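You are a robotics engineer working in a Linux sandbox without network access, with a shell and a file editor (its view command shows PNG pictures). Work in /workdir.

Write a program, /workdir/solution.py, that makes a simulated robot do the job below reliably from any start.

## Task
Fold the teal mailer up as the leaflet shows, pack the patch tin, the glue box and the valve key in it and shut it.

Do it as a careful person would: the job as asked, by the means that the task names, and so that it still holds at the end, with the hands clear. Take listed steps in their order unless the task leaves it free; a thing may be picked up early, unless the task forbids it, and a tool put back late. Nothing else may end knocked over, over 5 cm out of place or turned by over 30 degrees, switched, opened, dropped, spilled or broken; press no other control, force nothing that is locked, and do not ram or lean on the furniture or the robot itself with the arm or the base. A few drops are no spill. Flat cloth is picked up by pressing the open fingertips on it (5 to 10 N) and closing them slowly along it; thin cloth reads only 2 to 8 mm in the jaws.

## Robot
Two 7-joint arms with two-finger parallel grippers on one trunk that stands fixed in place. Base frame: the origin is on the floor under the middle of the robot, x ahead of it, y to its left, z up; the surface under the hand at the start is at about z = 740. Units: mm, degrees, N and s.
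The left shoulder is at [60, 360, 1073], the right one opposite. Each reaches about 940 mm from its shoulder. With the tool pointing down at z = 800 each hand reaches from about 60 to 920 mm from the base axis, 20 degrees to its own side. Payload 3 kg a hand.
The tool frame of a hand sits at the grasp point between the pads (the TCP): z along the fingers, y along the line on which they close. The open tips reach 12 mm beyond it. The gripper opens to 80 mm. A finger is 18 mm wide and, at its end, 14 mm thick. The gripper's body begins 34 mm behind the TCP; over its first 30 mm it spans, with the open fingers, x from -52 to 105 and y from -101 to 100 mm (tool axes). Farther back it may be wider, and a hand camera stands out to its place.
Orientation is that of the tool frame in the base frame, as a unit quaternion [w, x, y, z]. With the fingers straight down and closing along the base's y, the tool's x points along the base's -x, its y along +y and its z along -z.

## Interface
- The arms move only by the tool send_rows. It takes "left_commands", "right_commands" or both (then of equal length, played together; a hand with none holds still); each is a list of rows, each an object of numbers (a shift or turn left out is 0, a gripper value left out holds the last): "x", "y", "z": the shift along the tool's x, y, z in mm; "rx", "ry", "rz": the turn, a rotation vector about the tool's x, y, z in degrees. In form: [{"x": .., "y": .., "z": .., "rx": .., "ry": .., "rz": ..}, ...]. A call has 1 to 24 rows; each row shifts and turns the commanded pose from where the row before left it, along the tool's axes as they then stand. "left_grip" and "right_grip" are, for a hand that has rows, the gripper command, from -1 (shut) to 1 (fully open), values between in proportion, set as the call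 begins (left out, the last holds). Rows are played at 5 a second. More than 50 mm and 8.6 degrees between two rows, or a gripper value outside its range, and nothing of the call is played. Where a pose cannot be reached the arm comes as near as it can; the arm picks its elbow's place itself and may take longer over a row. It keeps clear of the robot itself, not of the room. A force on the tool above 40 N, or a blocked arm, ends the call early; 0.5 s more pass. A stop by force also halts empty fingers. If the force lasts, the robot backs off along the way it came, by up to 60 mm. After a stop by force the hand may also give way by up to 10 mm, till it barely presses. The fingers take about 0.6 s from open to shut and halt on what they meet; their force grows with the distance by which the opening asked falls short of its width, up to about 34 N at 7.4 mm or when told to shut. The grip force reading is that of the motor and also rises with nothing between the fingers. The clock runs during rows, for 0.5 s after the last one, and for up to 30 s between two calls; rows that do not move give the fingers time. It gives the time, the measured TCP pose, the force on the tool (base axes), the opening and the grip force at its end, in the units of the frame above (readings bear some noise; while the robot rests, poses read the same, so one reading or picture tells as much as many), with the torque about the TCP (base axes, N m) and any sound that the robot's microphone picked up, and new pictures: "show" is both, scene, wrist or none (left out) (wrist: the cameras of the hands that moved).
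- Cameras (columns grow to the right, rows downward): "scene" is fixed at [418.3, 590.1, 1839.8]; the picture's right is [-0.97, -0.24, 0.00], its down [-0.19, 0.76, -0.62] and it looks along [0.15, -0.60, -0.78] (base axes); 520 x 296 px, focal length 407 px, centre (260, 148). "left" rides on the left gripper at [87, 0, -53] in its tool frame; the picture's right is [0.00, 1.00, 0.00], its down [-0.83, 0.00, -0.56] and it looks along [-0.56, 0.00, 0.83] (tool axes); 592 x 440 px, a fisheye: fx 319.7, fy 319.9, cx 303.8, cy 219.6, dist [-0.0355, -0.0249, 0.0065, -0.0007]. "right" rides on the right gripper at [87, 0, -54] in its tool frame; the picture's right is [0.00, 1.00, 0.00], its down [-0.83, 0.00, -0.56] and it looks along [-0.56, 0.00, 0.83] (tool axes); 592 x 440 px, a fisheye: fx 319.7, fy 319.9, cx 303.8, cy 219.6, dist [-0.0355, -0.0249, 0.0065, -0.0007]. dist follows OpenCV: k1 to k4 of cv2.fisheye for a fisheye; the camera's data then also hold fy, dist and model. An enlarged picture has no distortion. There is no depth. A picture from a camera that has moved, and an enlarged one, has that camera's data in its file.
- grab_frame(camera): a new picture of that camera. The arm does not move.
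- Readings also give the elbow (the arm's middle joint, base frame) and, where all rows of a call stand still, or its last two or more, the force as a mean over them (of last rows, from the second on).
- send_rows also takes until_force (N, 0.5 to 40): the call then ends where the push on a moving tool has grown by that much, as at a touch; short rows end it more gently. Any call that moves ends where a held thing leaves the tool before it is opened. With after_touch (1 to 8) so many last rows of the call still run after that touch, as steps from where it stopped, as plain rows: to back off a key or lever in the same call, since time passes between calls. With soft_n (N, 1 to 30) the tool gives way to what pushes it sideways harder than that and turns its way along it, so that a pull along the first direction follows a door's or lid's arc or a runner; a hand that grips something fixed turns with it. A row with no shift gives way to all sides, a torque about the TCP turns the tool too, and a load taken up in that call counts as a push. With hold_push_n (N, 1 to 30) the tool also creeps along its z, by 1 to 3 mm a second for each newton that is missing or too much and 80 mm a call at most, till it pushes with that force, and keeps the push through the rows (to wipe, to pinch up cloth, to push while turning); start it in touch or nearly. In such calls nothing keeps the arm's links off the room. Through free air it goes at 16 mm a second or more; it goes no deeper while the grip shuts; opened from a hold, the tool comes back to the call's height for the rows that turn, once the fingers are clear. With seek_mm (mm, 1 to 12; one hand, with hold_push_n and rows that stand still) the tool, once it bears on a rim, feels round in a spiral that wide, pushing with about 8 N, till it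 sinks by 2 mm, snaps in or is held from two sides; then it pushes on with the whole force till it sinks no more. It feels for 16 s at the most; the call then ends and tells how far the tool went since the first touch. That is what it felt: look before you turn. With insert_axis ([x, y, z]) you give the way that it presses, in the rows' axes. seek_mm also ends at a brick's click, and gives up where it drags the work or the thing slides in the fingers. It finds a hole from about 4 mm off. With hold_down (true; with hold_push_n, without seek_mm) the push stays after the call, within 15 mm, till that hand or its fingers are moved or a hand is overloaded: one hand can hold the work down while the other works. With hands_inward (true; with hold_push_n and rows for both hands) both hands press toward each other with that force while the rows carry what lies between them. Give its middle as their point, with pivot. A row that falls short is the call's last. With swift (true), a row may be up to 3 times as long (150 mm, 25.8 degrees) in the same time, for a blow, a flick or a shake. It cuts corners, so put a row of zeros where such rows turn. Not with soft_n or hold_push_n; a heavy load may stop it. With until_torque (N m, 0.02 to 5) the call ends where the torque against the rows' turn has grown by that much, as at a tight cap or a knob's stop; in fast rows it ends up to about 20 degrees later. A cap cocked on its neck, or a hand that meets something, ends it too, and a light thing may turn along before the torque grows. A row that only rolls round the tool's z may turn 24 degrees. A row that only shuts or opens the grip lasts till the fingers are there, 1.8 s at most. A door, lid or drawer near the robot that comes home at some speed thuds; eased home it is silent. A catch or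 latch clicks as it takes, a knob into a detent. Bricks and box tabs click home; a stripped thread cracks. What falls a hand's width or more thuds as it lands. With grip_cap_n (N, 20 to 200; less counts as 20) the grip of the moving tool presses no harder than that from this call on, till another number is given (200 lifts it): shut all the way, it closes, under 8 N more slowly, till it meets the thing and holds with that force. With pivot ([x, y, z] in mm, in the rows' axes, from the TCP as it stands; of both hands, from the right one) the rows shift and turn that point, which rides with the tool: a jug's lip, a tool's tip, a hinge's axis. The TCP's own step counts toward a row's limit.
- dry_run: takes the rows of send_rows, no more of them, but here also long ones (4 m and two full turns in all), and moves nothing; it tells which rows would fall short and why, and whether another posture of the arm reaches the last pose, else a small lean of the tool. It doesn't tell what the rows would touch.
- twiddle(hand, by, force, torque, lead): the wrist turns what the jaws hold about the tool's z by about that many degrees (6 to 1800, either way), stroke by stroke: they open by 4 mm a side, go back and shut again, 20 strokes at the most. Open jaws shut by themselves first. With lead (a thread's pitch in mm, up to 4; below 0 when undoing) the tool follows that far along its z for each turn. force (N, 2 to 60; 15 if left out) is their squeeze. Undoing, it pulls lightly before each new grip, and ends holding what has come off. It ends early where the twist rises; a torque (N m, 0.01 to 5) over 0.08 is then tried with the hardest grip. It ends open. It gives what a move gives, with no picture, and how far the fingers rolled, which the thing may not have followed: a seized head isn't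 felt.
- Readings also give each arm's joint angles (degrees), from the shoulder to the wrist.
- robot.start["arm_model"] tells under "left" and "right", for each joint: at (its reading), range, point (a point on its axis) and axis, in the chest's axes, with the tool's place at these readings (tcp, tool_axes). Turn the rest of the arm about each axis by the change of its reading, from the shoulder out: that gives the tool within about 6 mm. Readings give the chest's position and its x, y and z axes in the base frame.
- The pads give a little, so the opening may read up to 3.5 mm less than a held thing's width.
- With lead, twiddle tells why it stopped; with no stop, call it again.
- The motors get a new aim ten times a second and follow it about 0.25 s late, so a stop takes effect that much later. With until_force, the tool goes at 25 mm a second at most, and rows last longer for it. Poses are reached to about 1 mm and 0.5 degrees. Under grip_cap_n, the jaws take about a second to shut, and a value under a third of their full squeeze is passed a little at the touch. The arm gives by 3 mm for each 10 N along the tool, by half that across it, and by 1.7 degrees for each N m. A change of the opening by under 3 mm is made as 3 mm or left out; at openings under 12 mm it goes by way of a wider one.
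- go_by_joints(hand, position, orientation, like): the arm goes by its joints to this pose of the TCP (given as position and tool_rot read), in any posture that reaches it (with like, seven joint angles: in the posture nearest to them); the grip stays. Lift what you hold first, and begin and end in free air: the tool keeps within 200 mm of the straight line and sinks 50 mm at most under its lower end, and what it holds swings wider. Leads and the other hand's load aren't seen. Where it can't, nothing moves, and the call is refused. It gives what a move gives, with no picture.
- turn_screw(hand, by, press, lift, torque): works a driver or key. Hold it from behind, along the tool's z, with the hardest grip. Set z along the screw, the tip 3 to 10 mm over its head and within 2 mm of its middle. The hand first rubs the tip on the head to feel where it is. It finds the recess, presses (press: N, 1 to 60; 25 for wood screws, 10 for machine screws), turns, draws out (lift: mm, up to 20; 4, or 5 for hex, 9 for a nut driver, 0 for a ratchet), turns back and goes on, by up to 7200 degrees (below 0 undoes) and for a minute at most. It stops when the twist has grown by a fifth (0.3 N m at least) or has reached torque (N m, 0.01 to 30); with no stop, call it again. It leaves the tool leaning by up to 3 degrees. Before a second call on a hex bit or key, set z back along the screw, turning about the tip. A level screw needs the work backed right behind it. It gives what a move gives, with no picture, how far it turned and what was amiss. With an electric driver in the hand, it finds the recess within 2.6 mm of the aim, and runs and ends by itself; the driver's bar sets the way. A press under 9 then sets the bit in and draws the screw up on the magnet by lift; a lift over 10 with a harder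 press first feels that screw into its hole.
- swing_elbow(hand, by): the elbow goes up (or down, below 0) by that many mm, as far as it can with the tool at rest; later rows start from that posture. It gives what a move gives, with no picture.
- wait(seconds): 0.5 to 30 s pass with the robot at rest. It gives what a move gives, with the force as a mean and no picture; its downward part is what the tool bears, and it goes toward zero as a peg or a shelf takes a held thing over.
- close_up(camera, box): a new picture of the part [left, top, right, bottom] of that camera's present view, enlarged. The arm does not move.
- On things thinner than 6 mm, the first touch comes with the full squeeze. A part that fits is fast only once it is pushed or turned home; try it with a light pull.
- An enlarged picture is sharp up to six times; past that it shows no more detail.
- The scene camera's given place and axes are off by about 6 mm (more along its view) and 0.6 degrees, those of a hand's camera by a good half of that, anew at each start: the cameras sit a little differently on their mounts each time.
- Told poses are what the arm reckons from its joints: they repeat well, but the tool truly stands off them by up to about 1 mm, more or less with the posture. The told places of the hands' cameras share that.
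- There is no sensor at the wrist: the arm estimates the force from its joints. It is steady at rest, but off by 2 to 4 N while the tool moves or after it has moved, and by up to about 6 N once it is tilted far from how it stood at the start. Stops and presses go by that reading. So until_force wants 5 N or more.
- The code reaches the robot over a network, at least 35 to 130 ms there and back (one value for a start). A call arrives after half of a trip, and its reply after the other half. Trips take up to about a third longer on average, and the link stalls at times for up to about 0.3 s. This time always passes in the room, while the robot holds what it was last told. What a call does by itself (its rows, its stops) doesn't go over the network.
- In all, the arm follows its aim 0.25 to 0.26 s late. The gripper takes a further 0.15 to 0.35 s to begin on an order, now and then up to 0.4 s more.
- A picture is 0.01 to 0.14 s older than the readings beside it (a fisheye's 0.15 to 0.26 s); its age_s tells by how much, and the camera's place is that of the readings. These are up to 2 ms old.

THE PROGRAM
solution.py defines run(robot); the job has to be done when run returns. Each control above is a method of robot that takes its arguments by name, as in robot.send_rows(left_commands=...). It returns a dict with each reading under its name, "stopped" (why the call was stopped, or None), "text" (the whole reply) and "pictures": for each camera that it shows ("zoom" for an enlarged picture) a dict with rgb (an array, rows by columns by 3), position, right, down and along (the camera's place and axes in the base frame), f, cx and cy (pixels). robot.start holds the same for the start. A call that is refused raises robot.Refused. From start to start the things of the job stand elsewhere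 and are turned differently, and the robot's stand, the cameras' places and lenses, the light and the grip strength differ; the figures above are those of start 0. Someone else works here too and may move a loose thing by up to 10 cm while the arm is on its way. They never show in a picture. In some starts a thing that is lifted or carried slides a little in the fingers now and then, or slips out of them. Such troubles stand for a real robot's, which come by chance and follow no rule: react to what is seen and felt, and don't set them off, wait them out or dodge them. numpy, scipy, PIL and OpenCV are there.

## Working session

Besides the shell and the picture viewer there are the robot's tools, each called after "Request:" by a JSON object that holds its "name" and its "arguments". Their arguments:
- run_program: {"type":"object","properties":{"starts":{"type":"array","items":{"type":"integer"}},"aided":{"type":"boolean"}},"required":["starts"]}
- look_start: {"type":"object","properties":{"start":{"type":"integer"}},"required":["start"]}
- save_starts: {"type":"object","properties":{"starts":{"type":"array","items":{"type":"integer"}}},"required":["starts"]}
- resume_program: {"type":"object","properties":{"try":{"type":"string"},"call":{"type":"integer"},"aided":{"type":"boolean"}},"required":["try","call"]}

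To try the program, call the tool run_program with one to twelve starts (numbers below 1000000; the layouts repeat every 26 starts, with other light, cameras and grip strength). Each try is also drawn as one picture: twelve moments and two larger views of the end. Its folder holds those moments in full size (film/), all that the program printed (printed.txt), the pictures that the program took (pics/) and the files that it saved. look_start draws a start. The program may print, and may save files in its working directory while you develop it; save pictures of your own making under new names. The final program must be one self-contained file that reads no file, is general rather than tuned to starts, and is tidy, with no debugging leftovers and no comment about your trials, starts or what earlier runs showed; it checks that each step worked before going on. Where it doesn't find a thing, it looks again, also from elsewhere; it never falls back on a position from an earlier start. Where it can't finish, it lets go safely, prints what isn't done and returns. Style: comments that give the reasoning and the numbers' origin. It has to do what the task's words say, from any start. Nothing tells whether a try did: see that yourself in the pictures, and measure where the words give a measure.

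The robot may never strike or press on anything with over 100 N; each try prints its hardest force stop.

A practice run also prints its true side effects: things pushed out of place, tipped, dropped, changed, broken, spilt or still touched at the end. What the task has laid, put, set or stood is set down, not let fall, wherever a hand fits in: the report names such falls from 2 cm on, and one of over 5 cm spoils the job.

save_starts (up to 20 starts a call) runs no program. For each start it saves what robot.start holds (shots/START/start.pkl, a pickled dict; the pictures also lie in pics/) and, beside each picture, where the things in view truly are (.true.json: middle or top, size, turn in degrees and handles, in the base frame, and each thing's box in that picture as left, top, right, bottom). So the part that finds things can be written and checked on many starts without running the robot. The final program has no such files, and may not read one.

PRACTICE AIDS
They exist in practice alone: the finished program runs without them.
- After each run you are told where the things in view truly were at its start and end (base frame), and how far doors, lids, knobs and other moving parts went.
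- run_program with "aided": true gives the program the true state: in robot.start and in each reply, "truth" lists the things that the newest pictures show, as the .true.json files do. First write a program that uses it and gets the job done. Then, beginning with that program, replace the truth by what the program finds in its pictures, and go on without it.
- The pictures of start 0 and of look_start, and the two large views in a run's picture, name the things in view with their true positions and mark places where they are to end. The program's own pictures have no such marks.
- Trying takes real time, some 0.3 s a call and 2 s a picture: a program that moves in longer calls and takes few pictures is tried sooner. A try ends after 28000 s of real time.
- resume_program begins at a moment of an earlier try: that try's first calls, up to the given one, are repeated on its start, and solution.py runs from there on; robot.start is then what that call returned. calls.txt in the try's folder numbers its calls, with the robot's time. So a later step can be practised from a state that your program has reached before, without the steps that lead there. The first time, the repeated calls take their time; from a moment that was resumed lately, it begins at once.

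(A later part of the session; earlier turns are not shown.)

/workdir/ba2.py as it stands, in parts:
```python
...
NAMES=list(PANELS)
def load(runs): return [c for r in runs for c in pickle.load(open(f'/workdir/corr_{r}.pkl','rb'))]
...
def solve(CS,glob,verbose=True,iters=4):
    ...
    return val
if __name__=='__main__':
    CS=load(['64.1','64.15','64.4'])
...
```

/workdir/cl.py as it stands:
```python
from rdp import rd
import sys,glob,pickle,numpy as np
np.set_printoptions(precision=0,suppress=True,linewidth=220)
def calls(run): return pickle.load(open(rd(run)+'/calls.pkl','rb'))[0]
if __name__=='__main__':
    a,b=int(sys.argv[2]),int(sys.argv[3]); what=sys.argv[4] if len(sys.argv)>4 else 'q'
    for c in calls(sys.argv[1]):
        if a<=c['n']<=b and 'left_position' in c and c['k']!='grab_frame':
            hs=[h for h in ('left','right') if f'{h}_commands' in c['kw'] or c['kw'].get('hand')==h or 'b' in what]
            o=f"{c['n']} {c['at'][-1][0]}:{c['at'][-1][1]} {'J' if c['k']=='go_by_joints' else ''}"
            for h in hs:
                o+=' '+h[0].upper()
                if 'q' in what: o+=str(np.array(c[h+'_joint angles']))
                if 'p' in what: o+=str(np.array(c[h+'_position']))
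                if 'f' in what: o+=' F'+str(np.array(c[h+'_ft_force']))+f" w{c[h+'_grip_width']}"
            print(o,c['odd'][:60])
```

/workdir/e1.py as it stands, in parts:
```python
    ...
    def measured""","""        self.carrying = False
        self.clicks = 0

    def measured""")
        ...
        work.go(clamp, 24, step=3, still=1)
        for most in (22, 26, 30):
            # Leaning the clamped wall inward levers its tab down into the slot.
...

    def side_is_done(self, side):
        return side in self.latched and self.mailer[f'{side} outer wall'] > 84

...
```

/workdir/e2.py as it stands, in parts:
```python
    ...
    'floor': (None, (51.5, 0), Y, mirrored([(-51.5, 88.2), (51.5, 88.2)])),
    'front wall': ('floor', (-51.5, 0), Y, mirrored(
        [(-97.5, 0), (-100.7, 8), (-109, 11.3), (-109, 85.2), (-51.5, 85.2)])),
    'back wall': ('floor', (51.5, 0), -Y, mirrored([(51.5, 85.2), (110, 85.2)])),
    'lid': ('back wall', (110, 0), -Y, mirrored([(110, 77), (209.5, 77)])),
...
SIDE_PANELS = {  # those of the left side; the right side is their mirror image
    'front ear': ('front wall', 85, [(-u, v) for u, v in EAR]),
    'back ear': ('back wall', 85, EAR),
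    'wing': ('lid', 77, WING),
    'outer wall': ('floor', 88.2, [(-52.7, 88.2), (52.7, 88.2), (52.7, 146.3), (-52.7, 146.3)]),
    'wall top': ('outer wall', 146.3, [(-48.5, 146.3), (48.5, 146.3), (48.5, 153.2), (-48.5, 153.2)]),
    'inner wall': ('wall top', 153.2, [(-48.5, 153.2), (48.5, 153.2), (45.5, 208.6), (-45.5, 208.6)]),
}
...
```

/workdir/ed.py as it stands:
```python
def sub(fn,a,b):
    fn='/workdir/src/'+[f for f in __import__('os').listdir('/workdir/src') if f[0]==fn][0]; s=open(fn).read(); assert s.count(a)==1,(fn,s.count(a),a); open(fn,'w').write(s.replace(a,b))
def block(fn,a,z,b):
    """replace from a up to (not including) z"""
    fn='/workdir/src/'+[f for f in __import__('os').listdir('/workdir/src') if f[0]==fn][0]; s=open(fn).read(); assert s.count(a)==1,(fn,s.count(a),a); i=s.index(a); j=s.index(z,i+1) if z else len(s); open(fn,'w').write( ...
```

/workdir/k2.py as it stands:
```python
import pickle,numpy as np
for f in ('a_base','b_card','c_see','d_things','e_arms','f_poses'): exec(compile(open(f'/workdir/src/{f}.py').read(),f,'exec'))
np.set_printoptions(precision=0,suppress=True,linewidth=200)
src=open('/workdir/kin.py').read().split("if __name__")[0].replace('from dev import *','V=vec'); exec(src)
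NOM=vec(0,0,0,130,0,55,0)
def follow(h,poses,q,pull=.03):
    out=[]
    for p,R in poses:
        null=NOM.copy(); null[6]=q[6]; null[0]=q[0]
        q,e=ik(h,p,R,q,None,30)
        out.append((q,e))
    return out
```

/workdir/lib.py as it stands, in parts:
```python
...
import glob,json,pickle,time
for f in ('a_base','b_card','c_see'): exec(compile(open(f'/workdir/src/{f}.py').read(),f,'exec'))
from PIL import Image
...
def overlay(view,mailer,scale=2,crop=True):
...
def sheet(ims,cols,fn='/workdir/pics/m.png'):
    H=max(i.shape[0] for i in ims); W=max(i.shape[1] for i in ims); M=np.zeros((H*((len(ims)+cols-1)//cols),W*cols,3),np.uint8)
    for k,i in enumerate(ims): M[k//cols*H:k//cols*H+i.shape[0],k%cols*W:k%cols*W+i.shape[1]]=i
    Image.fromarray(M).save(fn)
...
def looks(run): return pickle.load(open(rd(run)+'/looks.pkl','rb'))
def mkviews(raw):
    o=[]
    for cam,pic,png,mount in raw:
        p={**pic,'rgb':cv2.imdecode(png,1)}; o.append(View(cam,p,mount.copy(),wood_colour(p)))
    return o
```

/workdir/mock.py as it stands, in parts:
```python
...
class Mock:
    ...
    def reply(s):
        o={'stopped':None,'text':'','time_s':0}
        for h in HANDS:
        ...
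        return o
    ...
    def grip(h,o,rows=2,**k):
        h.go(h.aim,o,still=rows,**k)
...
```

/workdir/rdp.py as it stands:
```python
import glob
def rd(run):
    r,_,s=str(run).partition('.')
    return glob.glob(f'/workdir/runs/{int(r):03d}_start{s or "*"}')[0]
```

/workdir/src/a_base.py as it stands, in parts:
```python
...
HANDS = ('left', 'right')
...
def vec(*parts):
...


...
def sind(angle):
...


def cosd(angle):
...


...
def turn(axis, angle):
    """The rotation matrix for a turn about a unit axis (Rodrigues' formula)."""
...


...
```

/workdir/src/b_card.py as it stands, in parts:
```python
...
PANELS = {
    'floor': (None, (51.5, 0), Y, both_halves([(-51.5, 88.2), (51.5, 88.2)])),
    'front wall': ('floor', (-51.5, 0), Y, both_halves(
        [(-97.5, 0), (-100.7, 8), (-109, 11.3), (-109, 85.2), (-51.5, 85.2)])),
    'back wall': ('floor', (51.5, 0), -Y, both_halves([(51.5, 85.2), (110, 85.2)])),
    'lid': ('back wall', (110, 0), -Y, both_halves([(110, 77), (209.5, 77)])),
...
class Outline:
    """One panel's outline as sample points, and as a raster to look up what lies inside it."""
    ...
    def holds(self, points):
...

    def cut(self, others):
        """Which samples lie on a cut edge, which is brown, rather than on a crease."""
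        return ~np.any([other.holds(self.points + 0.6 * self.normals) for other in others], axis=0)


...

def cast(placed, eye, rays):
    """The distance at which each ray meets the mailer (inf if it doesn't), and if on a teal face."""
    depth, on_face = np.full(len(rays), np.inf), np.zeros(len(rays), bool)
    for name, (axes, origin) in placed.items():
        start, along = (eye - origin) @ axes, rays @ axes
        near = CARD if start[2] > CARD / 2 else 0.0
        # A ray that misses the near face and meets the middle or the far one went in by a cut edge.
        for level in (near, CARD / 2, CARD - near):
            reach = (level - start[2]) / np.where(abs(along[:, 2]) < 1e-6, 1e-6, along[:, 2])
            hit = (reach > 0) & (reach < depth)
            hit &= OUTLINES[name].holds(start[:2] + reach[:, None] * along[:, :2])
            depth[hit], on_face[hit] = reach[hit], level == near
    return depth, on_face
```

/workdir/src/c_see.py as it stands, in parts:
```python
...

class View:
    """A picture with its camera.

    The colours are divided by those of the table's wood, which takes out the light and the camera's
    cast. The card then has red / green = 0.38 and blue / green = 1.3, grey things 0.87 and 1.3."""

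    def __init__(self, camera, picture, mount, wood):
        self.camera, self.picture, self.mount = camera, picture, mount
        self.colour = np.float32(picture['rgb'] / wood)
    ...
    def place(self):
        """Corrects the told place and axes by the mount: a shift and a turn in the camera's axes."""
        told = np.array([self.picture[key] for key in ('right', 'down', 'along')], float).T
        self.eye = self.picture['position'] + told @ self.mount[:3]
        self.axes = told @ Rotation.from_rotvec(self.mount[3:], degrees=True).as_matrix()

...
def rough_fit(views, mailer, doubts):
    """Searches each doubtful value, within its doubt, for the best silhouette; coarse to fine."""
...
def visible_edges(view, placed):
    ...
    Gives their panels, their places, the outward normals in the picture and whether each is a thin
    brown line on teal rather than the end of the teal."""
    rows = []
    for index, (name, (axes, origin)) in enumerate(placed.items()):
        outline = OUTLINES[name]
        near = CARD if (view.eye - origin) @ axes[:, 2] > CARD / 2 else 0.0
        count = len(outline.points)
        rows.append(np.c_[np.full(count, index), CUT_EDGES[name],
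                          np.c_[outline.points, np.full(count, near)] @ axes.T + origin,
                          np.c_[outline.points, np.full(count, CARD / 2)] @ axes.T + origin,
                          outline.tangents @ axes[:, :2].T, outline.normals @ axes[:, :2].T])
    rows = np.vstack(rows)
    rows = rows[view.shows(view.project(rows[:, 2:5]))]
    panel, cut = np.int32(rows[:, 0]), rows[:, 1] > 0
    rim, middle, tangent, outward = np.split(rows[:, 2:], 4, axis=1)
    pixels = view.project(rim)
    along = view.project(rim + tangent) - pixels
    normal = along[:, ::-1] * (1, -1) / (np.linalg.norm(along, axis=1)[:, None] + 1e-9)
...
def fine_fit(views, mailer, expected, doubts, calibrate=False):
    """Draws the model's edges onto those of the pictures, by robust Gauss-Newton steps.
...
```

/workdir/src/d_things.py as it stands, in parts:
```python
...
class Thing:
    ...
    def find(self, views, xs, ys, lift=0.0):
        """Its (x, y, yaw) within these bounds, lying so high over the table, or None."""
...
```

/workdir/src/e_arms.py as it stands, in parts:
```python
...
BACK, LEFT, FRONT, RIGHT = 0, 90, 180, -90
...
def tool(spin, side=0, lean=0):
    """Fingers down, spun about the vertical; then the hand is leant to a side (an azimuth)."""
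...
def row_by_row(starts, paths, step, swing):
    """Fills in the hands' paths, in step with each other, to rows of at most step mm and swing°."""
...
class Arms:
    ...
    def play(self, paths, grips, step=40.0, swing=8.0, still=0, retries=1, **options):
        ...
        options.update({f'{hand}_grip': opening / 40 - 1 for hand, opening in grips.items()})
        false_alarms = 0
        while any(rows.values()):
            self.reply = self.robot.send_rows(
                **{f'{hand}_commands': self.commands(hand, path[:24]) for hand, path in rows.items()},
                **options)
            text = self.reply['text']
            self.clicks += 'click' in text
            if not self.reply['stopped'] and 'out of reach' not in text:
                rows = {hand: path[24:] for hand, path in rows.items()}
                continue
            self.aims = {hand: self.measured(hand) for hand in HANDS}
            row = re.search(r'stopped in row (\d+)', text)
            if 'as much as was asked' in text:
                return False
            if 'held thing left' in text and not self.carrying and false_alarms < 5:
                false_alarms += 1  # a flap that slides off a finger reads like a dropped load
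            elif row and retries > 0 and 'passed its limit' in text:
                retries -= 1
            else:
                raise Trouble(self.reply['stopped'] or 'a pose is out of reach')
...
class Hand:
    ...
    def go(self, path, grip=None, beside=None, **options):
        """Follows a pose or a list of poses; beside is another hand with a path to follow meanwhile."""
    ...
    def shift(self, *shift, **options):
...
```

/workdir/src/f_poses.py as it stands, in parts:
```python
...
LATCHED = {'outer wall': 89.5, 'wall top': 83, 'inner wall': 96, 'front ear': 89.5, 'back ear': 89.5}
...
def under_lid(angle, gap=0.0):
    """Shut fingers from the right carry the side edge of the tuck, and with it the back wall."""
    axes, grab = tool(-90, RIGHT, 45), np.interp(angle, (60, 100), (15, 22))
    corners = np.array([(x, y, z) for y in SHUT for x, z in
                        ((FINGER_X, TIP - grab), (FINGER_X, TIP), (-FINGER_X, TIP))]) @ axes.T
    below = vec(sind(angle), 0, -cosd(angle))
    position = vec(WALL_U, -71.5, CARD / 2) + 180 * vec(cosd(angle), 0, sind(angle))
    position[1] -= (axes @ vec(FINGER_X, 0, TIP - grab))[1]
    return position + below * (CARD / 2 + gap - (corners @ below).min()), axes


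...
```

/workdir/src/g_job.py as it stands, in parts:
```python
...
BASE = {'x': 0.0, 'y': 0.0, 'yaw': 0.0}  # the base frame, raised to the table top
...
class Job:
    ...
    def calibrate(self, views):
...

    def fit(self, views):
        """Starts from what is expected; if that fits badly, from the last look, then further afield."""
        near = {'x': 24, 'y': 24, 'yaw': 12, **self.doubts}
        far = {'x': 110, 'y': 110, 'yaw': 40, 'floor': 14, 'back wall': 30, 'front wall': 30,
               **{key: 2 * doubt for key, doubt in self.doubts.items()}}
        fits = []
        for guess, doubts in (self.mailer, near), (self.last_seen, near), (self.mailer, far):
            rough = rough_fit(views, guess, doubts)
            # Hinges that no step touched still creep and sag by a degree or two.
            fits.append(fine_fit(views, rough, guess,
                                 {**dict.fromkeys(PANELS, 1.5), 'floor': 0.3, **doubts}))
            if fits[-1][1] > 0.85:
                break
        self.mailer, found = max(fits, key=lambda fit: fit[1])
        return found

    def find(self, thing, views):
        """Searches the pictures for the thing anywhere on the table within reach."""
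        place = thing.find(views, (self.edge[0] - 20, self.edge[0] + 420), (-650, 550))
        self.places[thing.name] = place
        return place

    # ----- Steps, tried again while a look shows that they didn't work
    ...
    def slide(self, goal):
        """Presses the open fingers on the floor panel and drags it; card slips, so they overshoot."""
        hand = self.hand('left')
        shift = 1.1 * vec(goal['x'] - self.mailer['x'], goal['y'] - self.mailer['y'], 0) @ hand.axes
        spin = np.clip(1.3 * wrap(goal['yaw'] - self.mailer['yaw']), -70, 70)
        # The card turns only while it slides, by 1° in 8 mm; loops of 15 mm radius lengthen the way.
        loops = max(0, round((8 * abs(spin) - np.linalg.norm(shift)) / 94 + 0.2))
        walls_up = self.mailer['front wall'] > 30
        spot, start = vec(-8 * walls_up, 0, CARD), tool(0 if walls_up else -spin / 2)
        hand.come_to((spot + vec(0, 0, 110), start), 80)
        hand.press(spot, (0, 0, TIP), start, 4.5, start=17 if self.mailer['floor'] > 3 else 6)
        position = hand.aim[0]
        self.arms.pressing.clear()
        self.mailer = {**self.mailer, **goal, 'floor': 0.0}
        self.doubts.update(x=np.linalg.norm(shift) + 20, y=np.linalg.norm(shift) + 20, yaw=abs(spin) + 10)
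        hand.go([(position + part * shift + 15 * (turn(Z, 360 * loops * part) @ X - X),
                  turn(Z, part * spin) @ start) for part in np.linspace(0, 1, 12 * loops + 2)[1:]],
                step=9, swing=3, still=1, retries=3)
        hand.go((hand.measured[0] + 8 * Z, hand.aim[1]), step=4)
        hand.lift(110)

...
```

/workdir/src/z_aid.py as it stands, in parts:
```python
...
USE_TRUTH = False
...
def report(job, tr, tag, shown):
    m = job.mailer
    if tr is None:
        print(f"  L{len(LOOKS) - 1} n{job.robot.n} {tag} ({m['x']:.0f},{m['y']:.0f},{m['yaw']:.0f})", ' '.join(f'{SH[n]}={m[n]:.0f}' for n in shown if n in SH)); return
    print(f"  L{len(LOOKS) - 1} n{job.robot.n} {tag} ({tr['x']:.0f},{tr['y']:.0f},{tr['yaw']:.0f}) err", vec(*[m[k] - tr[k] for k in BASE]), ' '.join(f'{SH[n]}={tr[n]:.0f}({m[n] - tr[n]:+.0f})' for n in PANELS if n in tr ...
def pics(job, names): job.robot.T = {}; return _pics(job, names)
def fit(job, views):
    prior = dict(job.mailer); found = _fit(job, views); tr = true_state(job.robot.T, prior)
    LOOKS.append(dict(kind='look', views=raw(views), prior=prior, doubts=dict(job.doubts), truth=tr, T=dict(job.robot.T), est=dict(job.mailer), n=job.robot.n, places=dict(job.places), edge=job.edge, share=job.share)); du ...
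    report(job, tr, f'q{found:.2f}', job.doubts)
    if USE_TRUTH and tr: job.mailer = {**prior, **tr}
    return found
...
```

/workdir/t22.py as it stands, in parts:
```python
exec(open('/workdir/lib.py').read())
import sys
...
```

View /workdir/pics/m.png

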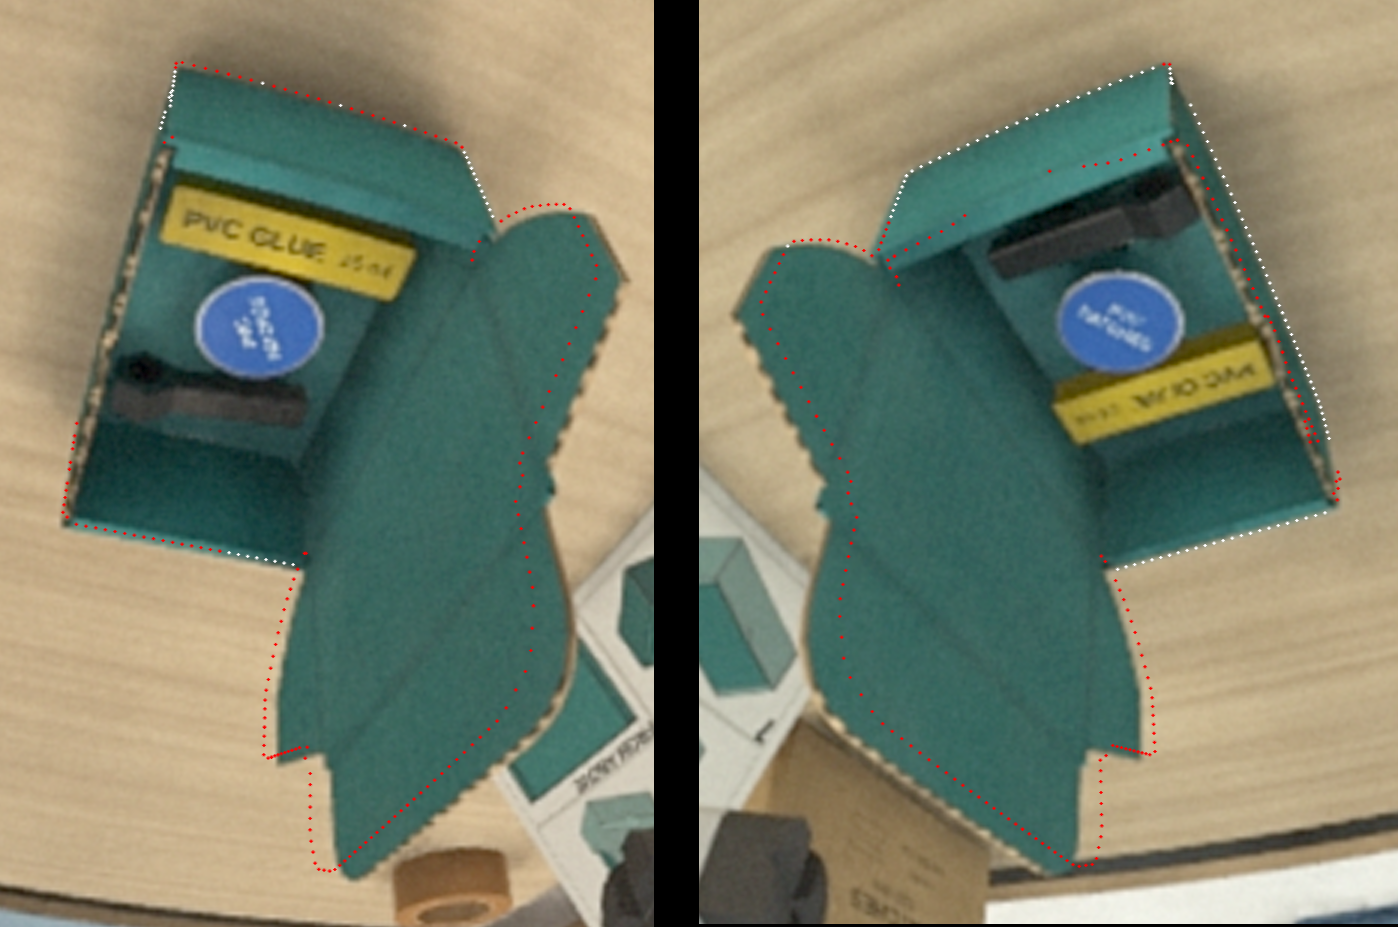

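```bash
cd /workdir && cat > t23.py <<'EOF'
exec(open('/workdir/ba2.py').read().split("if __name__")[0])
for r in ['64.1','63.1','64.15','64.4']:
    CS=load([r])
    for c in CS:
        # inset of root edges
        for j,(k,p) in enumerate(zip(c['panel'],c['uvz'])):
            n=NAMES[k]
            if n=='floor': continue
            h=np.array(PANELS[n][1],float); a=0 if h[0] else 1
            if abs(p[a]-h[a])<.1: p[a]+=2.7*np.sign(h[a])
    solve(CS,['dz'],iters=6)
    solve([c for c in CS if c['kind']=='cal'],['dz'],iters=6)
    solve([c for c in CS if c['kind']=='cal' or c['i']<10],['dz'],iters=6)
EOF
python t23.py
```

```text
['dz'] median 0.227  <1: 0.938 pose rms [0.32 0.26 0.12]
    {'dz': 3.7389}
    64.1 [-2.04 -2.04  2.92 -0.11  0.28  0.31] [ 2.11 -1.64 -7.24 -0.2   0.3  -0.06]
['dz'] median 0.212  <1: 0.943 pose rms [0.27 0.45 0.22]
    {'dz': 2.2434}
    64.1 [-3.38 -2.49  4.72 -0.07  0.39  0.18] [ 1.21 -2.44 -5.84 -0.22  0.36 -0.18]
['dz'] median 0.172  <1: 0.955 pose rms [0.21 0.28 0.08]
    {'dz': 3.1004}
    64.1 [-2.67 -2.01  3.84 -0.07  0.37  0.32] [ 1.66 -2.17 -6.62 -0.24  0.32 -0.02]
['dz'] median 0.213  <1: 0.949 pose rms [0.32 0.27 0.2 ]
    {'dz': 3.3738}
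    63.1 [-2.06 -2.14  2.98 -0.08  0.29  0.29] [ 2.02 -1.63 -6.87 -0.18  0.32 -0.08]
['dz'] median 0.259  <1: 0.925 pose rms [0.14 0.39 0.2 ]
    {'dz': 2.4471}
    63.1 [-3.7  -2.34  4.19 -0.03  0.43  0.21] [ 1.45 -2.13 -5.91 -0.19  0.35 -0.12]
['dz'] median 0.179  <1: 0.948 pose rms [0.3  0.24 0.1 ]
    {'dz': 2.9629}
    63.1 [-2.84 -1.99  3.71 -0.03  0.38  0.29] [ 1.84 -1.96 -6.44 -0.2   0.31 -0.03]
['dz'] median 0.193  <1: 0.955 pose rms [0.3  0.35 0.16]
    {'dz': 2.0366}
    64.15 [ 1.39  0.25 -2.7   0.16  0.2  -0.16] [ 1.19 -2.41 -4.95  0.07 -0.23 -0.26]
['dz'] median 0.177  <1: 0.975 pose rms [0.08 0.37 0.13]
    {'dz': 1.2318}
    64.15 [ 0.73  0.09 -1.79  0.15  0.29 -0.2 ] [ 1.46 -2.2  -3.95  0.19 -0.3  -0.3 ]
['dz'] median 0.146  <1: 0.983 pose rms [0.12 0.47 0.17]
    {'dz': 1.4938}
    64.15 [ 0.88  0.26 -2.05  0.18  0.28 -0.17] [ 1.31 -2.46 -4.34  0.11 -0.27 -0.27]
['dz'] median 0.172  <1: 0.976 pose rms [0.27 0.44 0.06]
    {'dz': 2.048}
    64.4 [-1.91  3.31 -0.06 -0.47  0.24 -0.11] [ 1.85 -1.1   1.56  0.08 -0.15 -0.15]
['dz'] median 0.236  <1: 0.964 pose rms [0.25 0.75 0.06]
    {'dz': 2.1674}
    64.4 [-1.31  2.77 -0.36 -0.53  0.19 -0.07] [ 1.92 -0.26  1.09  0.18 -0.17 -0.16]
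['dz'] median 0.191  <1: 0.978 pose rms [0.35 0.59 0.04]
    {'dz': 1.5816}
    64.4 [-1.62  2.87  0.21 -0.49  0.23 -0.1 ] [ 2.07 -0.81  1.94  0.14 -0.2  -0.15]
```

```bash
cd /workdir && cat > e3.py <<'EOF'
from ed import *
block('b',"    def cut(self, others):","def cast(",'''    def borders(self, others):
        """Which samples lie on a crease with one of these panels; the rest is brown cut edge."""
        return np.any([OUTLINES[other].holds(self.points + 0.6 * self.normals) for other in others],
                      axis=0)


OUTLINES = {name: Outline(name) for name in PANELS}
CUT_EDGES = {name: ~outline.borders([other for other in PANELS
                                     if PANELS[other][0] == name or PANELS[name][0] == other])
             for name, outline in OUTLINES.items()}
# On the outside of a fold, the teal is seen to end 2.7 mm before the panel's own crease.
TEAL_ENDS = {name: outline.points - 2.7 * outline.normals * outline.borders([PANELS[name][0] or name])[:, None]
             for name, outline in OUTLINES.items()}


''')
sub('c',"""                          np.c_[outline.points, np.full(count, near)] @ axes.T + origin,
""","""                          np.c_[TEAL_ENDS[name], np.full(count, near)] @ axes.T + origin,
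""")
sub('c',"self.eye = self.picture['position'] + told @ self.mount[:3]","self.eye = self.picture['position'] + told @ self.mount[:3] - CAMERA_SAG * Z")
sub('c',"class View:","""CAMERA_SAG = 2.2  # measured against the card's known size, the cameras stand this much lower than told


class View:""")
EOF
python e3.py; sed -n '/^def visible_edges/,/^def edge_offsets/p' src/c_see.py | tail -22
cat > t24.py <<'EOF'
exec(open('/workdir/lib.py').read())
import sys
for f in ('e_arms','f_poses','g_job'): exec(compile(open(f'/workdir/src/{f}.py').read(),f,'exec'))
SH = {'floor': 'tip', 'front wall': 'F', 'back wall': 'B', 'lid': 'lid', 'tuck': 'tuck'}
SH.update({f'{s} {n}': s[0] + k for s in HANDS for n, k in (('front ear', 'fe'), ('back ear', 'be'), ('wing', 'w'), ('outer wall', 'o'), ('wall top', 't'), ('inner wall', 'i'))})
np.set_printoptions(precision=1)
def replay(run,sel=None,quiet=False):
    L=looks(run); job=Job.__new__(Job); M={h:np.zeros(6) for h in HANDS}
    def V(l):
        vs=mkviews(l['views'])
        for v in vs: v.mount=M[v.camera]; v.place()
        return vs
    l=L[0]; job.mailer=dict(l['est']); job.calibrate(V(l)); print(run,M['left'],M['right'],vec(*[job.mailer[k]-l['truth'][k] for k in BASE]))
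    job.last_seen=job.mailer; out=[]
    for i,l in enumerate(L):
        if l['kind']!='look' or (sel and i not in sel): continue
        # hinges that were not doubted carry over from the last estimate
        job.mailer={**l['prior'],**{n:job.last_seen[n] for n in PANELS if n not in l['doubts'] and not sel}}; job.doubts=l['doubts']; t0=time.time(); vs=V(l)
        q=job.fit(vs); m=job.last_seen=job.mailer; tr=l['truth']; out.append((i,vs,m))
        if tr and not quiet: print(f' L{i} q{q:.2f} {time.time()-t0:.0f}s',vec(*[m[k]-tr[k] for k in BASE]),' '.join(f"{SH[n]}={tr[n]:.0f}({m[n]-tr[n]:+.0f})" if n in tr else f'{SH[n]}~{m[n]:.0f}' for n in PANELS if (n in tr and abs(m[n]-tr[n])>2.5) or (n not in tr and n=='back wall') or (n in l['doubts'] and n in tr)))
    return out
if __name__=='__main__':
    out=replay(sys.argv[1],[int(x) for x in sys.argv[2:]])
    if sys.argv[2:]: ims=[overlay(v,m,2) for _,vs,m in out for v in vs]; sheet(ims,min(4,len(ims)))
EOF
(python t24.py 64.1 > o1.txt & python t24.py 64.15 > o2.txt; wait); cat o1.txt o2.txt
```

```text
    panel, cut = np.int32(rows[:, 0]), rows[:, 1] > 0
    rim, middle, tangent, outward = np.split(rows[:, 2:], 4, axis=1)
    pixels = view.project(rim)
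    along = view.project(rim + tangent) - pixels
    normal = along[:, ::-1] * (1, -1) / (np.linalg.norm(along, axis=1)[:, None] + 1e-9)
    normal *= np.sign(np.sum(normal * (view.project(rim + outward) - pixels), axis=1))[:, None]
    width = 2 * np.sum(normal * (view.project(middle) - pixels), axis=1)  # of the cut edge, pixels

    def meets(offset):
        return cast(placed, view.eye, view.rays(pixels + np.reshape(offset, (-1, 1)) * normal))

    in_front = meets(0)[0] > np.linalg.norm(rim - view.eye, axis=1) - 4
    teal_within = in_front & meets(-0.7)[1] & meets(-2.5)[1]
    close_depth, close_teal = meets(1.5)
    far_teal = meets(np.maximum(width, 0) + 2.5)[1]
    step = teal_within & ~close_teal & ~far_teal & (cut | np.isinf(close_depth))
    line = in_front & meets(-2.5)[1] & far_teal & cut & (width > 1.2)
    keep = step | line
    return panel[keep], np.where(line[:, None], middle, rim)[keep], normal[keep], line[keep]


def edge_offsets(view, pixels, normal, line, reach):
64.1 [-3.3 -2.6  4.8 -0.1  0.4  0.1] [ 1.3 -2.4 -5.8 -0.2  0.3 -0.2] [ 0.3 -0.6  0.3]
 L5 q0.97 1s [-0.4 -0.7  0.3] B~0
 L7 q0.97 1s [-0.4 -0.9  0.3] B~0
 L8 q0.97 1s [-0.4 -0.8  0.3] 
 L9 q0.98 1s [-0.5 -0.5  0.1] B~-0
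 L10 q0.98 1s [-0.3 -0.8  0.1] B~-0
 L11 q0.95 1s [-0.3 -0.2  0. ] tip=13(+0) B~14
 L12 q0.96 1s [-0.3 -0.6  0.4] F=91(-1) B~13 lfe=-29(+3) rfe=-28(+0)
 L13 q0.88 1s [ 0.5 -0.9  0.1] tip=0(+1) B~67 lid=1(+2)
 L14 q0.91 1s [ 0.2 -1.   0.1] B~61
 L15 q0.86 1s [ 0.2 -1.   0. ] B~61
 L16 q0.82 2s [ 0.4 -1.  -0.1] B~60 rfe=90(+2) rbe=71(+2)
 L17 q0.82 2s [ 0.3 -0.8  0.2] B~59 lfe=90(+0) lbe=71(+1)
 L18 q0.83 1s [-0.7 -1.5  0.2] B=84(+1) rfe=90(+3)
 L19 q0.76 2s [ 0.8 -0.8 -0. ] B~89 lfe=89(+0) lbe=89(+0) lo=90(+4) lt=83(+0) li=96(-1) rfe=90(+3)
 L20 q0.82 1s [ 1.1 -0.  -0.2] B=89(+0) lo=90(+4)
 L21 q0.82 2s [ 0.8 -1.1  0.2] B~91 lo=90(+5) rfe=89(+0) rt=82(+1) ri=97(-0)
 L25 q0.78 2s [ 1.  -1.2  0.2] B~91 lo=90(+6)
 L29 q0.79 2s [ 0.9 -1.2  0.2] B~91 lo=90(+6)
 L34 q0.75 2s [ 0.8 -1.   0.4] B~90 lo=90(+6)
 L39 q0.71 2s [ 1.4 -1.2  0.2] B~90 lo=90(+6)
 L41 q0.76 2s [ 1.3 -0.1  0.2] B~90 tuck=71(+1) lo=90(+6)
 L42 q0.75 2s [ 0.6 -0.1  0.2] B~91 lo=90(+6) rw=98(+2)
 L43 q0.67 2s [ 1.2 -0.5  0. ] B~91 lw=99(+1) lo=90(+6)
 L44 q0.64 2s [ 0.5 -0.5  0.4] B~91 lid=91(+7) lo=90(+6)
64.15 [ 0.9  0.3 -2.6  0.1  0.3 -0.2] [ 1.2 -2.  -4.8  0.2 -0.2 -0.3] [-0.3 -0.4 -0.1]
 L5 q0.98 1s [-0.2 -1.  -0.2] B~-0
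 L7 q0.98 1s [-0.2 -0.7 -0.2] B~-1
 L8 q0.98 1s [-0.2 -1.  -0.2] B~-1
 L9 q0.98 1s [-0.3 -0.8  0.2] B~-1
 L10 q0.98 1s [-0.2 -0.9 -0.1] B~-1
 L11 q0.98 1s [-0.4 -0.5 -0. ] tip=12(+0) B~12
 L12 q0.96 1s [ 0.1 -0.9  0. ] F=90(-0) B~12 lfe=-26(+1) rfe=-25(+1)
 L13 q0.95 1s [ 0.  -0.4 -0.1] tip=0(+0) B~67 lid=1(+1)
 L14 q0.86 1s [-0.1 -0.3 -0.2] B~63
 L15 q0.79 2s [ 0.1 -0.6 -0.1] B~58 rfe=90(+1) rbe=71(+1)
 L16 q0.76 2s [ 0.  -0.4 -0.1] B~57 lfe=90(+2) lbe=72(+1)
 L17 q0.89 1s [-0.  -0.2  0.3] B~57
 L18 q0.85 0s [ 0.9 -0.9  0.4] B=84(+1)
 L19 q0.85 2s [ 0.  -0.8  0. ] B~87 lfe=89(+0) lbe=89(+0) lo=90(+3) lt=82(+1) li=97(-1)
 L20 q0.77 1s [ 0.8 -0.2 -0.3] B=89(-0) lo=90(+3)
 L21 q0.79 2s [ 1.4 -1.   0.2] B~88 lo=90(+3) rt=82(-43) ri=97(-44)
 L22 q0.77 2s [ 1.2 -0.8  0.4] B~88 lo=90(+3) rt=88(-41) ri=92(-6)
 L23 q0.77 2s [ 1.4 -0.7  0.3] B~89 lo=90(+3) ro=90(+2) rt=92(-48)
```

```bash
cd /workdir && python - <<'EOF'
from cl import calls
for r,n in (('64.15',351),('64.15',376),('64.4',178),('63.1',140),('64.1',397)):
    c=[c for c in calls(r) if c['n']==n][0]; print(c['odd'])
import glob,pickle,collections
seen=collections.Counter()
import re
for f in glob.glob('runs/06*/calls.pkl'):
    for c in pickle.load(open(f,'rb'))[0]:
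        if c['odd'] and c['k']!='grab_frame': seen[re.sub(r'[\d.]+','N',c['odd'])]+=1
for k,v in seen.items(): print(v,k)
EOF
python cl.py 64.15 350 350 qpb; python cl.py 64.1 352 353 qpb; python cl.py 64.1 312 313 qpb; cat mock.py | head -80
```

```text
right hand out of reach, approached as far as the arm can: row 1 (row 1: the arm can't take that pose from this posture; short by 0.0 mm and 3.0 degrees)
right hand out of reach, approached as far as the arm can: row 1 (row 1: the arm can't take that pose from this posture; short by 0.0 mm and 3.0 degrees)
right hand out of reach, approached as far as the arm can: row 4 (row 4: the arm is stretched; short by 12.0 mm and 0.0 degrees)
right hand out of reach, approached as far as the arm can: row 3 (row 3: the arm would meet the robot's body; short by 22.0 mm and 0.0 degrees)
stopped in row 14 (right hand): the held thing left the tool; the commanded pose is now the measured one
2 stopped in row N (right hand): the force on the tool changed by as much as was asked; the commanded pose now lies on the row's line, as far along as the tool got
10 stopped in row N (left hand): the force on the tool passed its limit at N N (the readings are from after the stop); the commanded pose is now the measured one
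6 heard: click
1 stopped in row N (right hand): the held thing left the tool; the commanded pose is now the measured one
1 right hand out of reach, approached as far as the arm can: row N (row N: the arm is stretched; short by N mm and N degrees)
2 stopped in row N (left hand): the force on the tool changed by as much as was asked; the commanded pose now lies on the row's line, as far along as the tool got
1 left hand out of reach, approached as far as the arm can: row N (row N: joint N, N at its end (N is at the shoulder); short by N mm and N degrees)
8 right hand out of reach, approached as far as the arm can: row N (row N: the arm would meet the robot's body; short by N mm and N degrees)
6 right hand out of reach, approached as far as the arm can: row N (row N: the arm would meet the other arm; short by N mm and N degrees)
3 right hand out of reach, approached as far as the arm can: row N (row N: the arm can't take that pose from this posture; short by N mm and N degrees)
350 roll_flap:1364  L[   8.   23.   10.  121.   82.   46. -135.][603.  84. 900.] R[ 48.  38. -14. 112. -13.  42.  41.][558. -69. 776.] heard: click
352 roll_flap:1364  L[   9.   27.   10.  116.   78.   47. -132.][622.  68. 900.] R[ 47.  39. -15. 111. -12.  42.  40.][570. -83. 776.] heard: click
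353 roll_flap:1366  L[   9.   27.   10.  116.   78.   47. -132.][622.  68. 900.] R[ 46.  38. -15. 111. -12.  42.  40.][571. -83. 776.] 
312 roll_flap:1364  L[ 46.  38. -14. 112. -11.  44.  46.][560.  84. 777.] R[   1.   31.   18.  110.   66.   49. -126.][636. -58. 901.] heard: click
313 roll_flap:1366  L[ 46.  38. -14. 112. -11.  44.  46.][560.  84. 777.] R[   1.   31.   18.  110.   66.   50. -126.][636. -58. 901.] 
import sys,traceback
exec(open('/workdir/k2.py').read()); exec(compile(open('/workdir/src/g_job.py').read(),'g_job','exec'))
LIM=np.array(AM['right']['range'])
class Mock:
    Refused=type('Refused',(Exception,),{})
    def __init__(s):
        s.q={h:vec(*AM[h]['at']) for h in HANDS}; s.cmd={h:fk(h,s.q[h])[:2] for h in HANDS}; s.w={h:80 for h in HANDS}; s.start={**s.reply(),'arm_model':AM}; s.seen=set()
    def reply(s):
        o={'stopped':None,'text':'','time_s':0}
        for h in HANDS:
            x,y,z,w=Rotation.from_matrix(s.cmd[h][1]).as_quat(); o.update({h+'_position':s.cmd[h][0]+vec(0,0,max(0,754-s.cmd[h][0][2])*(s.cmd[h][0][2]>740)*2),h+'_tool_rot':[w,x,y,z],h+'_grip_width':s.w[h]})
        return o
    def note(s,msg):
        fr=[x for x in traceback.extract_stack() if x.filename=='g_job']; ex=[x for x in traceback.extract_stack() if x.filename=='e_arms' and x.name in('withdraw','come_to','press')]
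        print(f'  {fr[-1].name}:{fr[-1].lineno} {ex[-1].name if ex else ""} {msg}')
    def check(s,hs,errs,Q):
        m=''
        for h in hs:
            if errs[h]>.004: m+=f' {h} SHORT {errs[h]*300:.0f} {s.q[h]}'
            J=np.array([q[h] for q in Q]); mg=np.minimum(J-LIM[:,0],LIM[:,1]-J).min(0)
            if mg.min()<5: m+=f' {h} limit j{mg.argmin()+1} {mg.min():.0f}'
            if abs(J[:,5]).min()<4: m+=f' {h} j6~0'
        c=min(clear(q['left'],q['right'],1)[0] for q in Q[::2]+Q[-1:])
        if c[0]<32: q=min(Q,key=lambda q:clear(q['left'],q['right'],1)[0]); m+=f' clear {c}'+(f" {q['left']} {q['right']} {fk('left',q['left'])[2][4]} {fk('right',q['right'])[2][4]}" if 'w6' in c else '')
        if m: s.note(m)
    def send_rows(s,**k):
        hs=[h for h in HANDS if h+'_commands' in k]; errs={h:0 for h in hs}; Q=[]
        for i in range(len(k[hs[0]+'_commands'])):
            for h in hs:
                r=k[h+'_commands'][i]; p,R=s.cmd[h]; d=vec(r['x'],r['y'],r['z']); w=vec(r['rx'],r['ry'],r['rz']); assert np.linalg.norm(d)<=50 and np.linalg.norm(w)<=8.6
                s.cmd[h]=(p+R@d,R@Rotation.from_rotvec(w,degrees=True).as_matrix()); s.q[h],e=ik(h,*s.cmd[h],s.q[h],None,40); errs[h]=max(errs[h],e)
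            Q.append(dict(s.q))
        for h in hs:
            if h+'_grip' in k: s.w[h]=(k[h+'_grip']+1)*40
        s.check(hs,errs,Q); return s.reply()
    def go_by_joints(s,hand,position,orientation,like):
        w,x,y,z=orientation; P=vec(*position),Rotation.from_quat([x,y,z,w]).as_matrix(); q,e=ik(hand,*P,like,vec(*like),80)
        p0=s.cmd[hand][0]; path=np.array([fk(hand,s.q[hand]+t*(q-s.q[hand]))[0] for t in np.linspace(0,1,12)]); dev=np.linalg.norm(path-np.linspace(p0,P[0],12),axis=1).max(); sink=min(p0[2],P[0][2])-path[:,2].min()
        if dev>260: s.note(f'{hand} joint path dev {dev:.0f} sink {sink:.0f} {s.q[hand]} -> {q}')
        s.q[hand],s.cmd[hand]=q,P; s.check([hand],{hand:e},[dict(s.q)]); return s.reply()
    def wait(s,seconds): return s.reply()
def mock(edge,blank=(120,-60,-20),only=None):
    job=Job(Mock()); job.edge=(edge,0); job.mailer={'x':edge+blank[0],'y':blank[1],'yaw':blank[2],**dict.fromkeys(PANELS,0.)}
    Job.view=lambda s,c:None; Job.fit=lambda s,v:None; Job.pinch=staticmethod(lambda h,t:h.grip(0)); Job.calibrate=lambda s,v:None; Job.find=lambda *a:None; Job.clear_the_way=lambda *a:None
    globals()['find_blank']=lambda v:job.mailer; globals()['find_edge']=lambda v:job.edge
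    job.places={'glue box':(edge+100,-420,50),'valve key':(edge+300,-300,-70),'patch tin':(edge+350,340,0)}; PL=dict(job.places); packed=set()
    Thing.find=lambda s,*a:PL[s.name]; Thing.refine=lambda s,v,p,l:p; Job.is_packed=lambda s,t:s.places[t.name] is None
    def grip(h,o,rows=2,**k):
        h.go(h.aim,o,still=rows,**k)
        if k.get('grip_cap_n')==20: job.arms.reply[h.name+'_grip_width']=[t for t in THINGS if job.places[t.name] is None][-1].width
    Hand.grip=grip
    job.do()
if __name__=='__main__':
    for e in sys.argv[1:]: print('edge',e); mock(int(e))
```

```bash
cd /workdir && grep -n '!' runs/064_start1/printed.txt | head; python cl.py 64.1 182 194 qpf | cut -c1-150;  python cl.py 64.15 183 189 qpf | cut -c1-150; python cl.py 64.15 77 82 qpf | cut -c1-150
```

```text
8:  ! 39 move:1545 stopped in row 6 (right hand): changed by as much as was asked; the commanded pose now lies on the row's line, as far along as the tool got
22:  ! 133 fold_front_wall:1237 stopped in row 5 (left hand): passed its limit at 40 N
27:  ! 185 slide:1193 stopped in row 13 (left hand): passed its limit at 40 N
28:  ! 186 slide:1193 stopped in row 4 (left hand): passed its limit at 40 N
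39:  ! 312 roll_flap:1364 heard: click
44:  ! 352 roll_flap:1364 heard: click
57:  ! 397 pack:1556 stopped in row 14 (right hand): the held thing left the tool
182 come_to:798  L[ 22.  14.  19. 140.  -9.  28.  48.][422.  32. 853.] F[-1. -0. -0.] w79.9 
183 press:805  L[ 28.  28.  11. 137. -19.  17.  55.][421.  31. 761.] F[-1.  0.  1.] w79.9 
184 press:806  L[ 29.  29.  11. 136. -19.  16.  55.][422.  31. 756.] F[-3.  3. 10.] w79.9 
185 slide:1193  L[ 25.  38.  11. 118. -16.  26.  49.][521.  11. 756.] F[ 0. -0.  0.] w79.9 stopped in row 13 (left hand): the force on the tool passed
186 slide:1193  L[ 25.  39.  11. 115. -16.  28.  48.][536.   4. 756.] F[-0.  0.  1.] w79.9 stopped in row 4 (left hand): the force on the tool passed 
187 slide:1193  L[ 24.  45.  11. 104. -14.  33.  45.][587.  -4. 756.] F[-5. -0. 12.] w79.9 
188 slide:1196  L[ 24.  44.  11. 104. -14.  34.  45.][588.  -4. 763.] F[ 0. -1. -1.] w79.9 
189 lift:814  L[ 23.  42.  12. 105. -14.  35.  45.][587.  -4. 779.] F[ 0.  0. -1.] w79.9 
190 lift:815  L[ 22.  31.  14. 107. -11.  44.  43.][587.  -4. 873.] F[ 2. -1. -0.] w79.9 
191 withdraw:787  L[ -1.  -1.  10. 136.   0.  45.  10.][553. 289. 970.] F[-1.  1. -2.] w79.9 
192 withdraw:794 J L[ -0.  -3.   6. 140.  24.  38. -83.][551. 290. 970.] F[ 0. -1.  0.] w79.9 
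193 withdraw:787  R[  9.  -1.  -0. 136.  -0.  45. -62.][ 549. -290.  970.] F[-0. -0.  1.] w79.5 
194 withdraw:794 J R[  8.  -3.  -3. 140.  24.  38. -83.][ 550. -290.  971.] F[ 3. -1.  1.] w79.5 
183 come_to:798  L[ 25.  26.  13. 119.  -9.  36.  48.][525.   3. 853.] F[ 1. -2.  0.] w79.9 
184 press:805  L[ 27.  37.  10. 117. -13.  27.  50.][525.   4. 761.] F[-2. -1.  1.] w79.9 
185 press:806  L[ 27.  38.   9. 117. -13.  26.  50.][525.   4. 755.] F[-4.  2. 10.] w79.9 
186 slide:1193  L[ 27.  39.   9. 115. -13.  27.  50.][530.   2. 755.] F[-1. -1. -0.] w79.9 stopped in row 3 (left hand): the force on the tool passed 
187 slide:1193  L[ 25.  43.  10. 106. -13.  32.  42.][577.  -1. 755.] F[-4. -0. 13.] w79.9 
188 slide:1196  L[ 25.  42.  10. 107. -13.  32.  42.][577.  -2. 763.] F[ 1. -1.  1.] w79.9 
189 lift:814  L[ 24.  40.  11. 107. -13.  34.  42.][577.  -1. 779.] F[ 2. -2.  0.] w79.9 
77 come_to:798  L[ 21.  27.  10. 117.  -8.  37.  36.][571.  50. 853.] F[-2.  1.  0.] w79.9 
78 press:805  L[ 23.  38.   8. 114. -10.  28.  38.][571.  51. 762.] F[-1. -1.  2.] w79.9 
79 press:806  L[ 23.  39.   7. 114. -10.  27.  38.][571.  50. 755.] F[-3.  2. 10.] w79.9 
80 slide:1193  L[ 30.  38.   7. 116. -11.  26.  45.][524.  -5. 755.] F[1. 2. 6.] w79.9 
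81 slide:1196  L[ 30.  37.   8. 116. -10.  27.  45.][523.  -4. 764.] F[-1. -0. -3.] w79.9 
82 lift:814  L[ 30.  35.   8. 117. -10.  29.  45.][524.  -5. 780.] F[-0. -2. -0.] w79.9 
```

```bash
cd /workdir && cat > e4.py <<'EOF'
from ed import *
block('g',"    def fit(self, views):","    def find(self, thing, views):",'''    def fit(self, views):
        """Starts from what is expected; if that fits badly, from the last look, then further afield."""
        # Hinges that no step touched still creep by a degree or two, and the lid's weight makes the
        # back wall sag. Those of a latched wall are fixed.
        creep = {**dict.fromkeys(PANELS, 1.5), 'floor': 0.3, 'back wall': 4}
        fixed = {f'{side} {name}': angle for side in self.latched for name, angle in LATCHED.items()}
        creep.update(dict.fromkeys(fixed, 0.3))
        near = {'x': 24, 'y': 24, 'yaw': 12, **self.doubts}
        far = {'x': 110, 'y': 110, 'yaw': 40, 'floor': 14, 'back wall': 30, 'front wall': 30,
               **{key: 2 * doubt for key, doubt in self.doubts.items()}}
        best = None, -1.0
        for guess, doubts in (self.mailer, near), (self.last_seen, near), (self.mailer, far):
            guess = {**guess, **fixed}
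            mailer, found = fine_fit(views, rough_fit(views, guess, doubts), guess, {**creep, **doubts})
            if found > best[1] + 0.04:
                best = mailer, found
            if found > 0.85:
                break
        self.mailer = best[0]
        return best[1]

''')
block('g',"        for most in (22, 26, 30):","    def side_is_done",'''        for leans in ((14, 18, 22), (20, 26)):
            # Leaning the clamped wall inward levers its tab down into the slot.
            work.grip(0, 4)
            for lean in leans:
                if self.arms.clicks == clicks:
                    work.go((clamp[0] - 0.15 * lean * Z, turn(X, -lean) @ clamp[1]), swing=2, still=1)
            work.grip(36, 3)
            work.go(clamp, swing=5)
            if self.arms.clicks > clicks:
                self.latched.add(side)
                self.doubts = {f'{side} outer wall': 30, 'back wall': 20}
                break
        work.shift(0, 0, 90)

''')
sub('e',"""            if not self.reply['stopped'] and 'out of reach' not in text:
                rows = {hand: path[24:] for hand, path in rows.items()}
                continue
            self.aims = {hand: self.measured(hand) for hand in HANDS}
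""","""            short = [max(map(float, pair)) for pair in re.findall(r'by ([\\d.]+) mm and ([\\d.]+)', text)]
            if short or self.reply['stopped']:
                self.aims.update({hand: self.measured(hand) for hand in HANDS
                                  if self.reply['stopped'] or f'{hand} hand out of reach' in text})
            if not self.reply['stopped'] and max(short, default=0) < 5:  # mm or degrees
                rest = {hand: path[24:] for hand, path in rows.items()}
                rows = row_by_row(self.aims, rest, step, swing) if short else rest
                continue
""")
sub('f',"""    axes, grab = tool(-90, RIGHT, 45), np.interp(angle, (60, 100), (15, 22))
""","""    side = np.interp(angle, (20, 50), (RIGHT - 15, RIGHT))  # far out, the wrist has to stay nearer
    axes, grab = tool(side, side, 45), np.interp(angle, (60, 100), (15, 22))
""")
sub('f',"+ 180 * vec(cosd(angle), 0, sind(angle))","+ 176 * vec(cosd(angle), 0, sind(angle))")
sub('g',"step=9, swing=3, still=1, retries=3)","step=9, swing=3, still=1, retries=5)")
sub('z',"if USE_TRUTH and tr: job.mailer = {**prior, **tr}","if USE_TRUTH and tr: job.mailer = {**job.mailer, **tr}")
sub('z',"if n in tr and (n in shown or abs(m[n] - tr[n]) > 5)))","if n in tr and (n in shown or abs(m[n] - tr[n]) > 5)), *[f'{SH[n]}~{m[n]:.0f}' for n in shown if n in SH and n not in tr])")
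EOF
python e4.py; python - <<'EOF'
s=open('/workdir/mock.py').read()
s=s.replace("Job.fit=lambda s,v:None;","Job.fit=fit;").replace("def mock(edge","""def fit(s,v):
    if abs(s.mailer['x']-s.edge[0]-79)<1 and PERT and not s.mailer['back wall']>50 and s.mailer['back wall']>5: s.mailer['x']+=PERT[0]; s.mailer['yaw']+=PERT[1]
PERT=None
def mock(edge""").replace("for e in sys.argv[1:]: print('edge',e); mock(int(e))","""for e in sys.argv[1:]:
        print('edge',e); e=[int(x) for x in e.split(',')]; PERT=e[1:]; mock(e[0])""").replace("o={'stopped':None,'text':'',","o={'stopped':None,'text':'click'*('roll_flap' in [x.name for x in traceback.extract_stack()] and abs(s.cmd['left'][1][2,1])+abs(s.cmd['right'][1][2,1])>1.1),")
s=s.replace("def fit(s,v):\n","def fit(s,v):\n    s.mailer.update({f'{side} {n}':a for side in s.latched for n,a in LATCHED.items()})\n")
open('/workdir/mock.py','w').write(s)
EOF
python mock.py 510,10,7 350,-6,-7 2>&1 | cut -c1-200
```

```text
edge 510,10,7
  survey:89 withdraw  right j6~0
  fold_ears:299   right j6~0 clear (9, 'w6', 'w6') [  15.   31.   18.  127.   68.   18. -126.] [ 16.  38.  21. 119.  77.  -6. -94.] [449. 121. 989.] [459. -73. 970.]
  fold_ears:306   clear (30, 'hand', 'hand')
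  fold_ears:313   right j6~0
  fold_ears:314   right j6~0 clear (26, 'w6', 'w6') [  15.   31.   18.  127.   68.   18. -126.] [ 26.  39.   7. 120.  38.  -8. -38.] [449. 121. 989.] [459. -98. 936.]
  fold_ears:316   right j6~0
  fold_ears:299   left j6~0 clear (9, 'w6', 'w6') [ 16.  38.  21. 119.  77.  -6. -94.] [  15.   31.   18.  127.   68.   18. -126.] [459.  74. 970.] [ 449. -121.  989.]
  fold_ears:306   clear (30, 'hand', 'hand')
  fold_ears:313   left j6~0
  fold_ears:314   left j6~0 clear (26, 'w6', 'w6') [ 26.  39.   7. 120.  38.  -8. -38.] [  15.   31.   18.  127.   68.   18. -126.] [459.  98. 936.] [ 449. -121.  989.]
  fold_ears:316   left j6~0
Traceback (most recent call last):
  File "/workdir/mock.py", line 59, in <module>
    print('edge',e); e=[int(x) for x in e.split(',')]; PERT=e[1:]; mock(e[0])
                                                                   ~~~~^^^^^^
  File "/workdir/mock.py", line 56, in mock
    job.do()
    ~~~~~~^^
  File "g_job", line 613, in do
  File "g_job", line 160, in ensure
  File "g_job", line 344, in fold_side_wall
  File "g_job", line 365, in roll_flap
  File "e_arms", line 218, in come_to
  File "e_arms", line 215, in withdraw
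  File "e_arms", line 142, in by_joints
  File "/workdir/mock.py", line 40, in go_by_joints
    s.q[hand],s.cmd[hand]=q,P; s.check([hand],{hand:e},[dict(s.q)]); return s.reply()
                                                                            ~~~~~~~^^
  File "/workdir/mock.py", line 9, in reply
    o={'stopped':None,'text':'click'*('roll_flap' in [x.name for x in traceback.extract_stack()] and abs(s.cmd['left'][1][2,1])+abs(s.cmd['right'][1][2,1])>1.1),'time_s':0}
                             ~~~~~~~^^~~~~~~~~~~~~~~~~~~~~~~~~~~~~~~~~~~~~~~~~~~~~~~~~~~~~~~~~~~~~~~~~~~~~~~~~~~~~~~~~~~~~~~~~~~~~~~~~~~~~~~~~~~~~~~~~~~~~~~~~~~
TypeError: can't multiply sequence by non-int of type 'numpy.bool'
```

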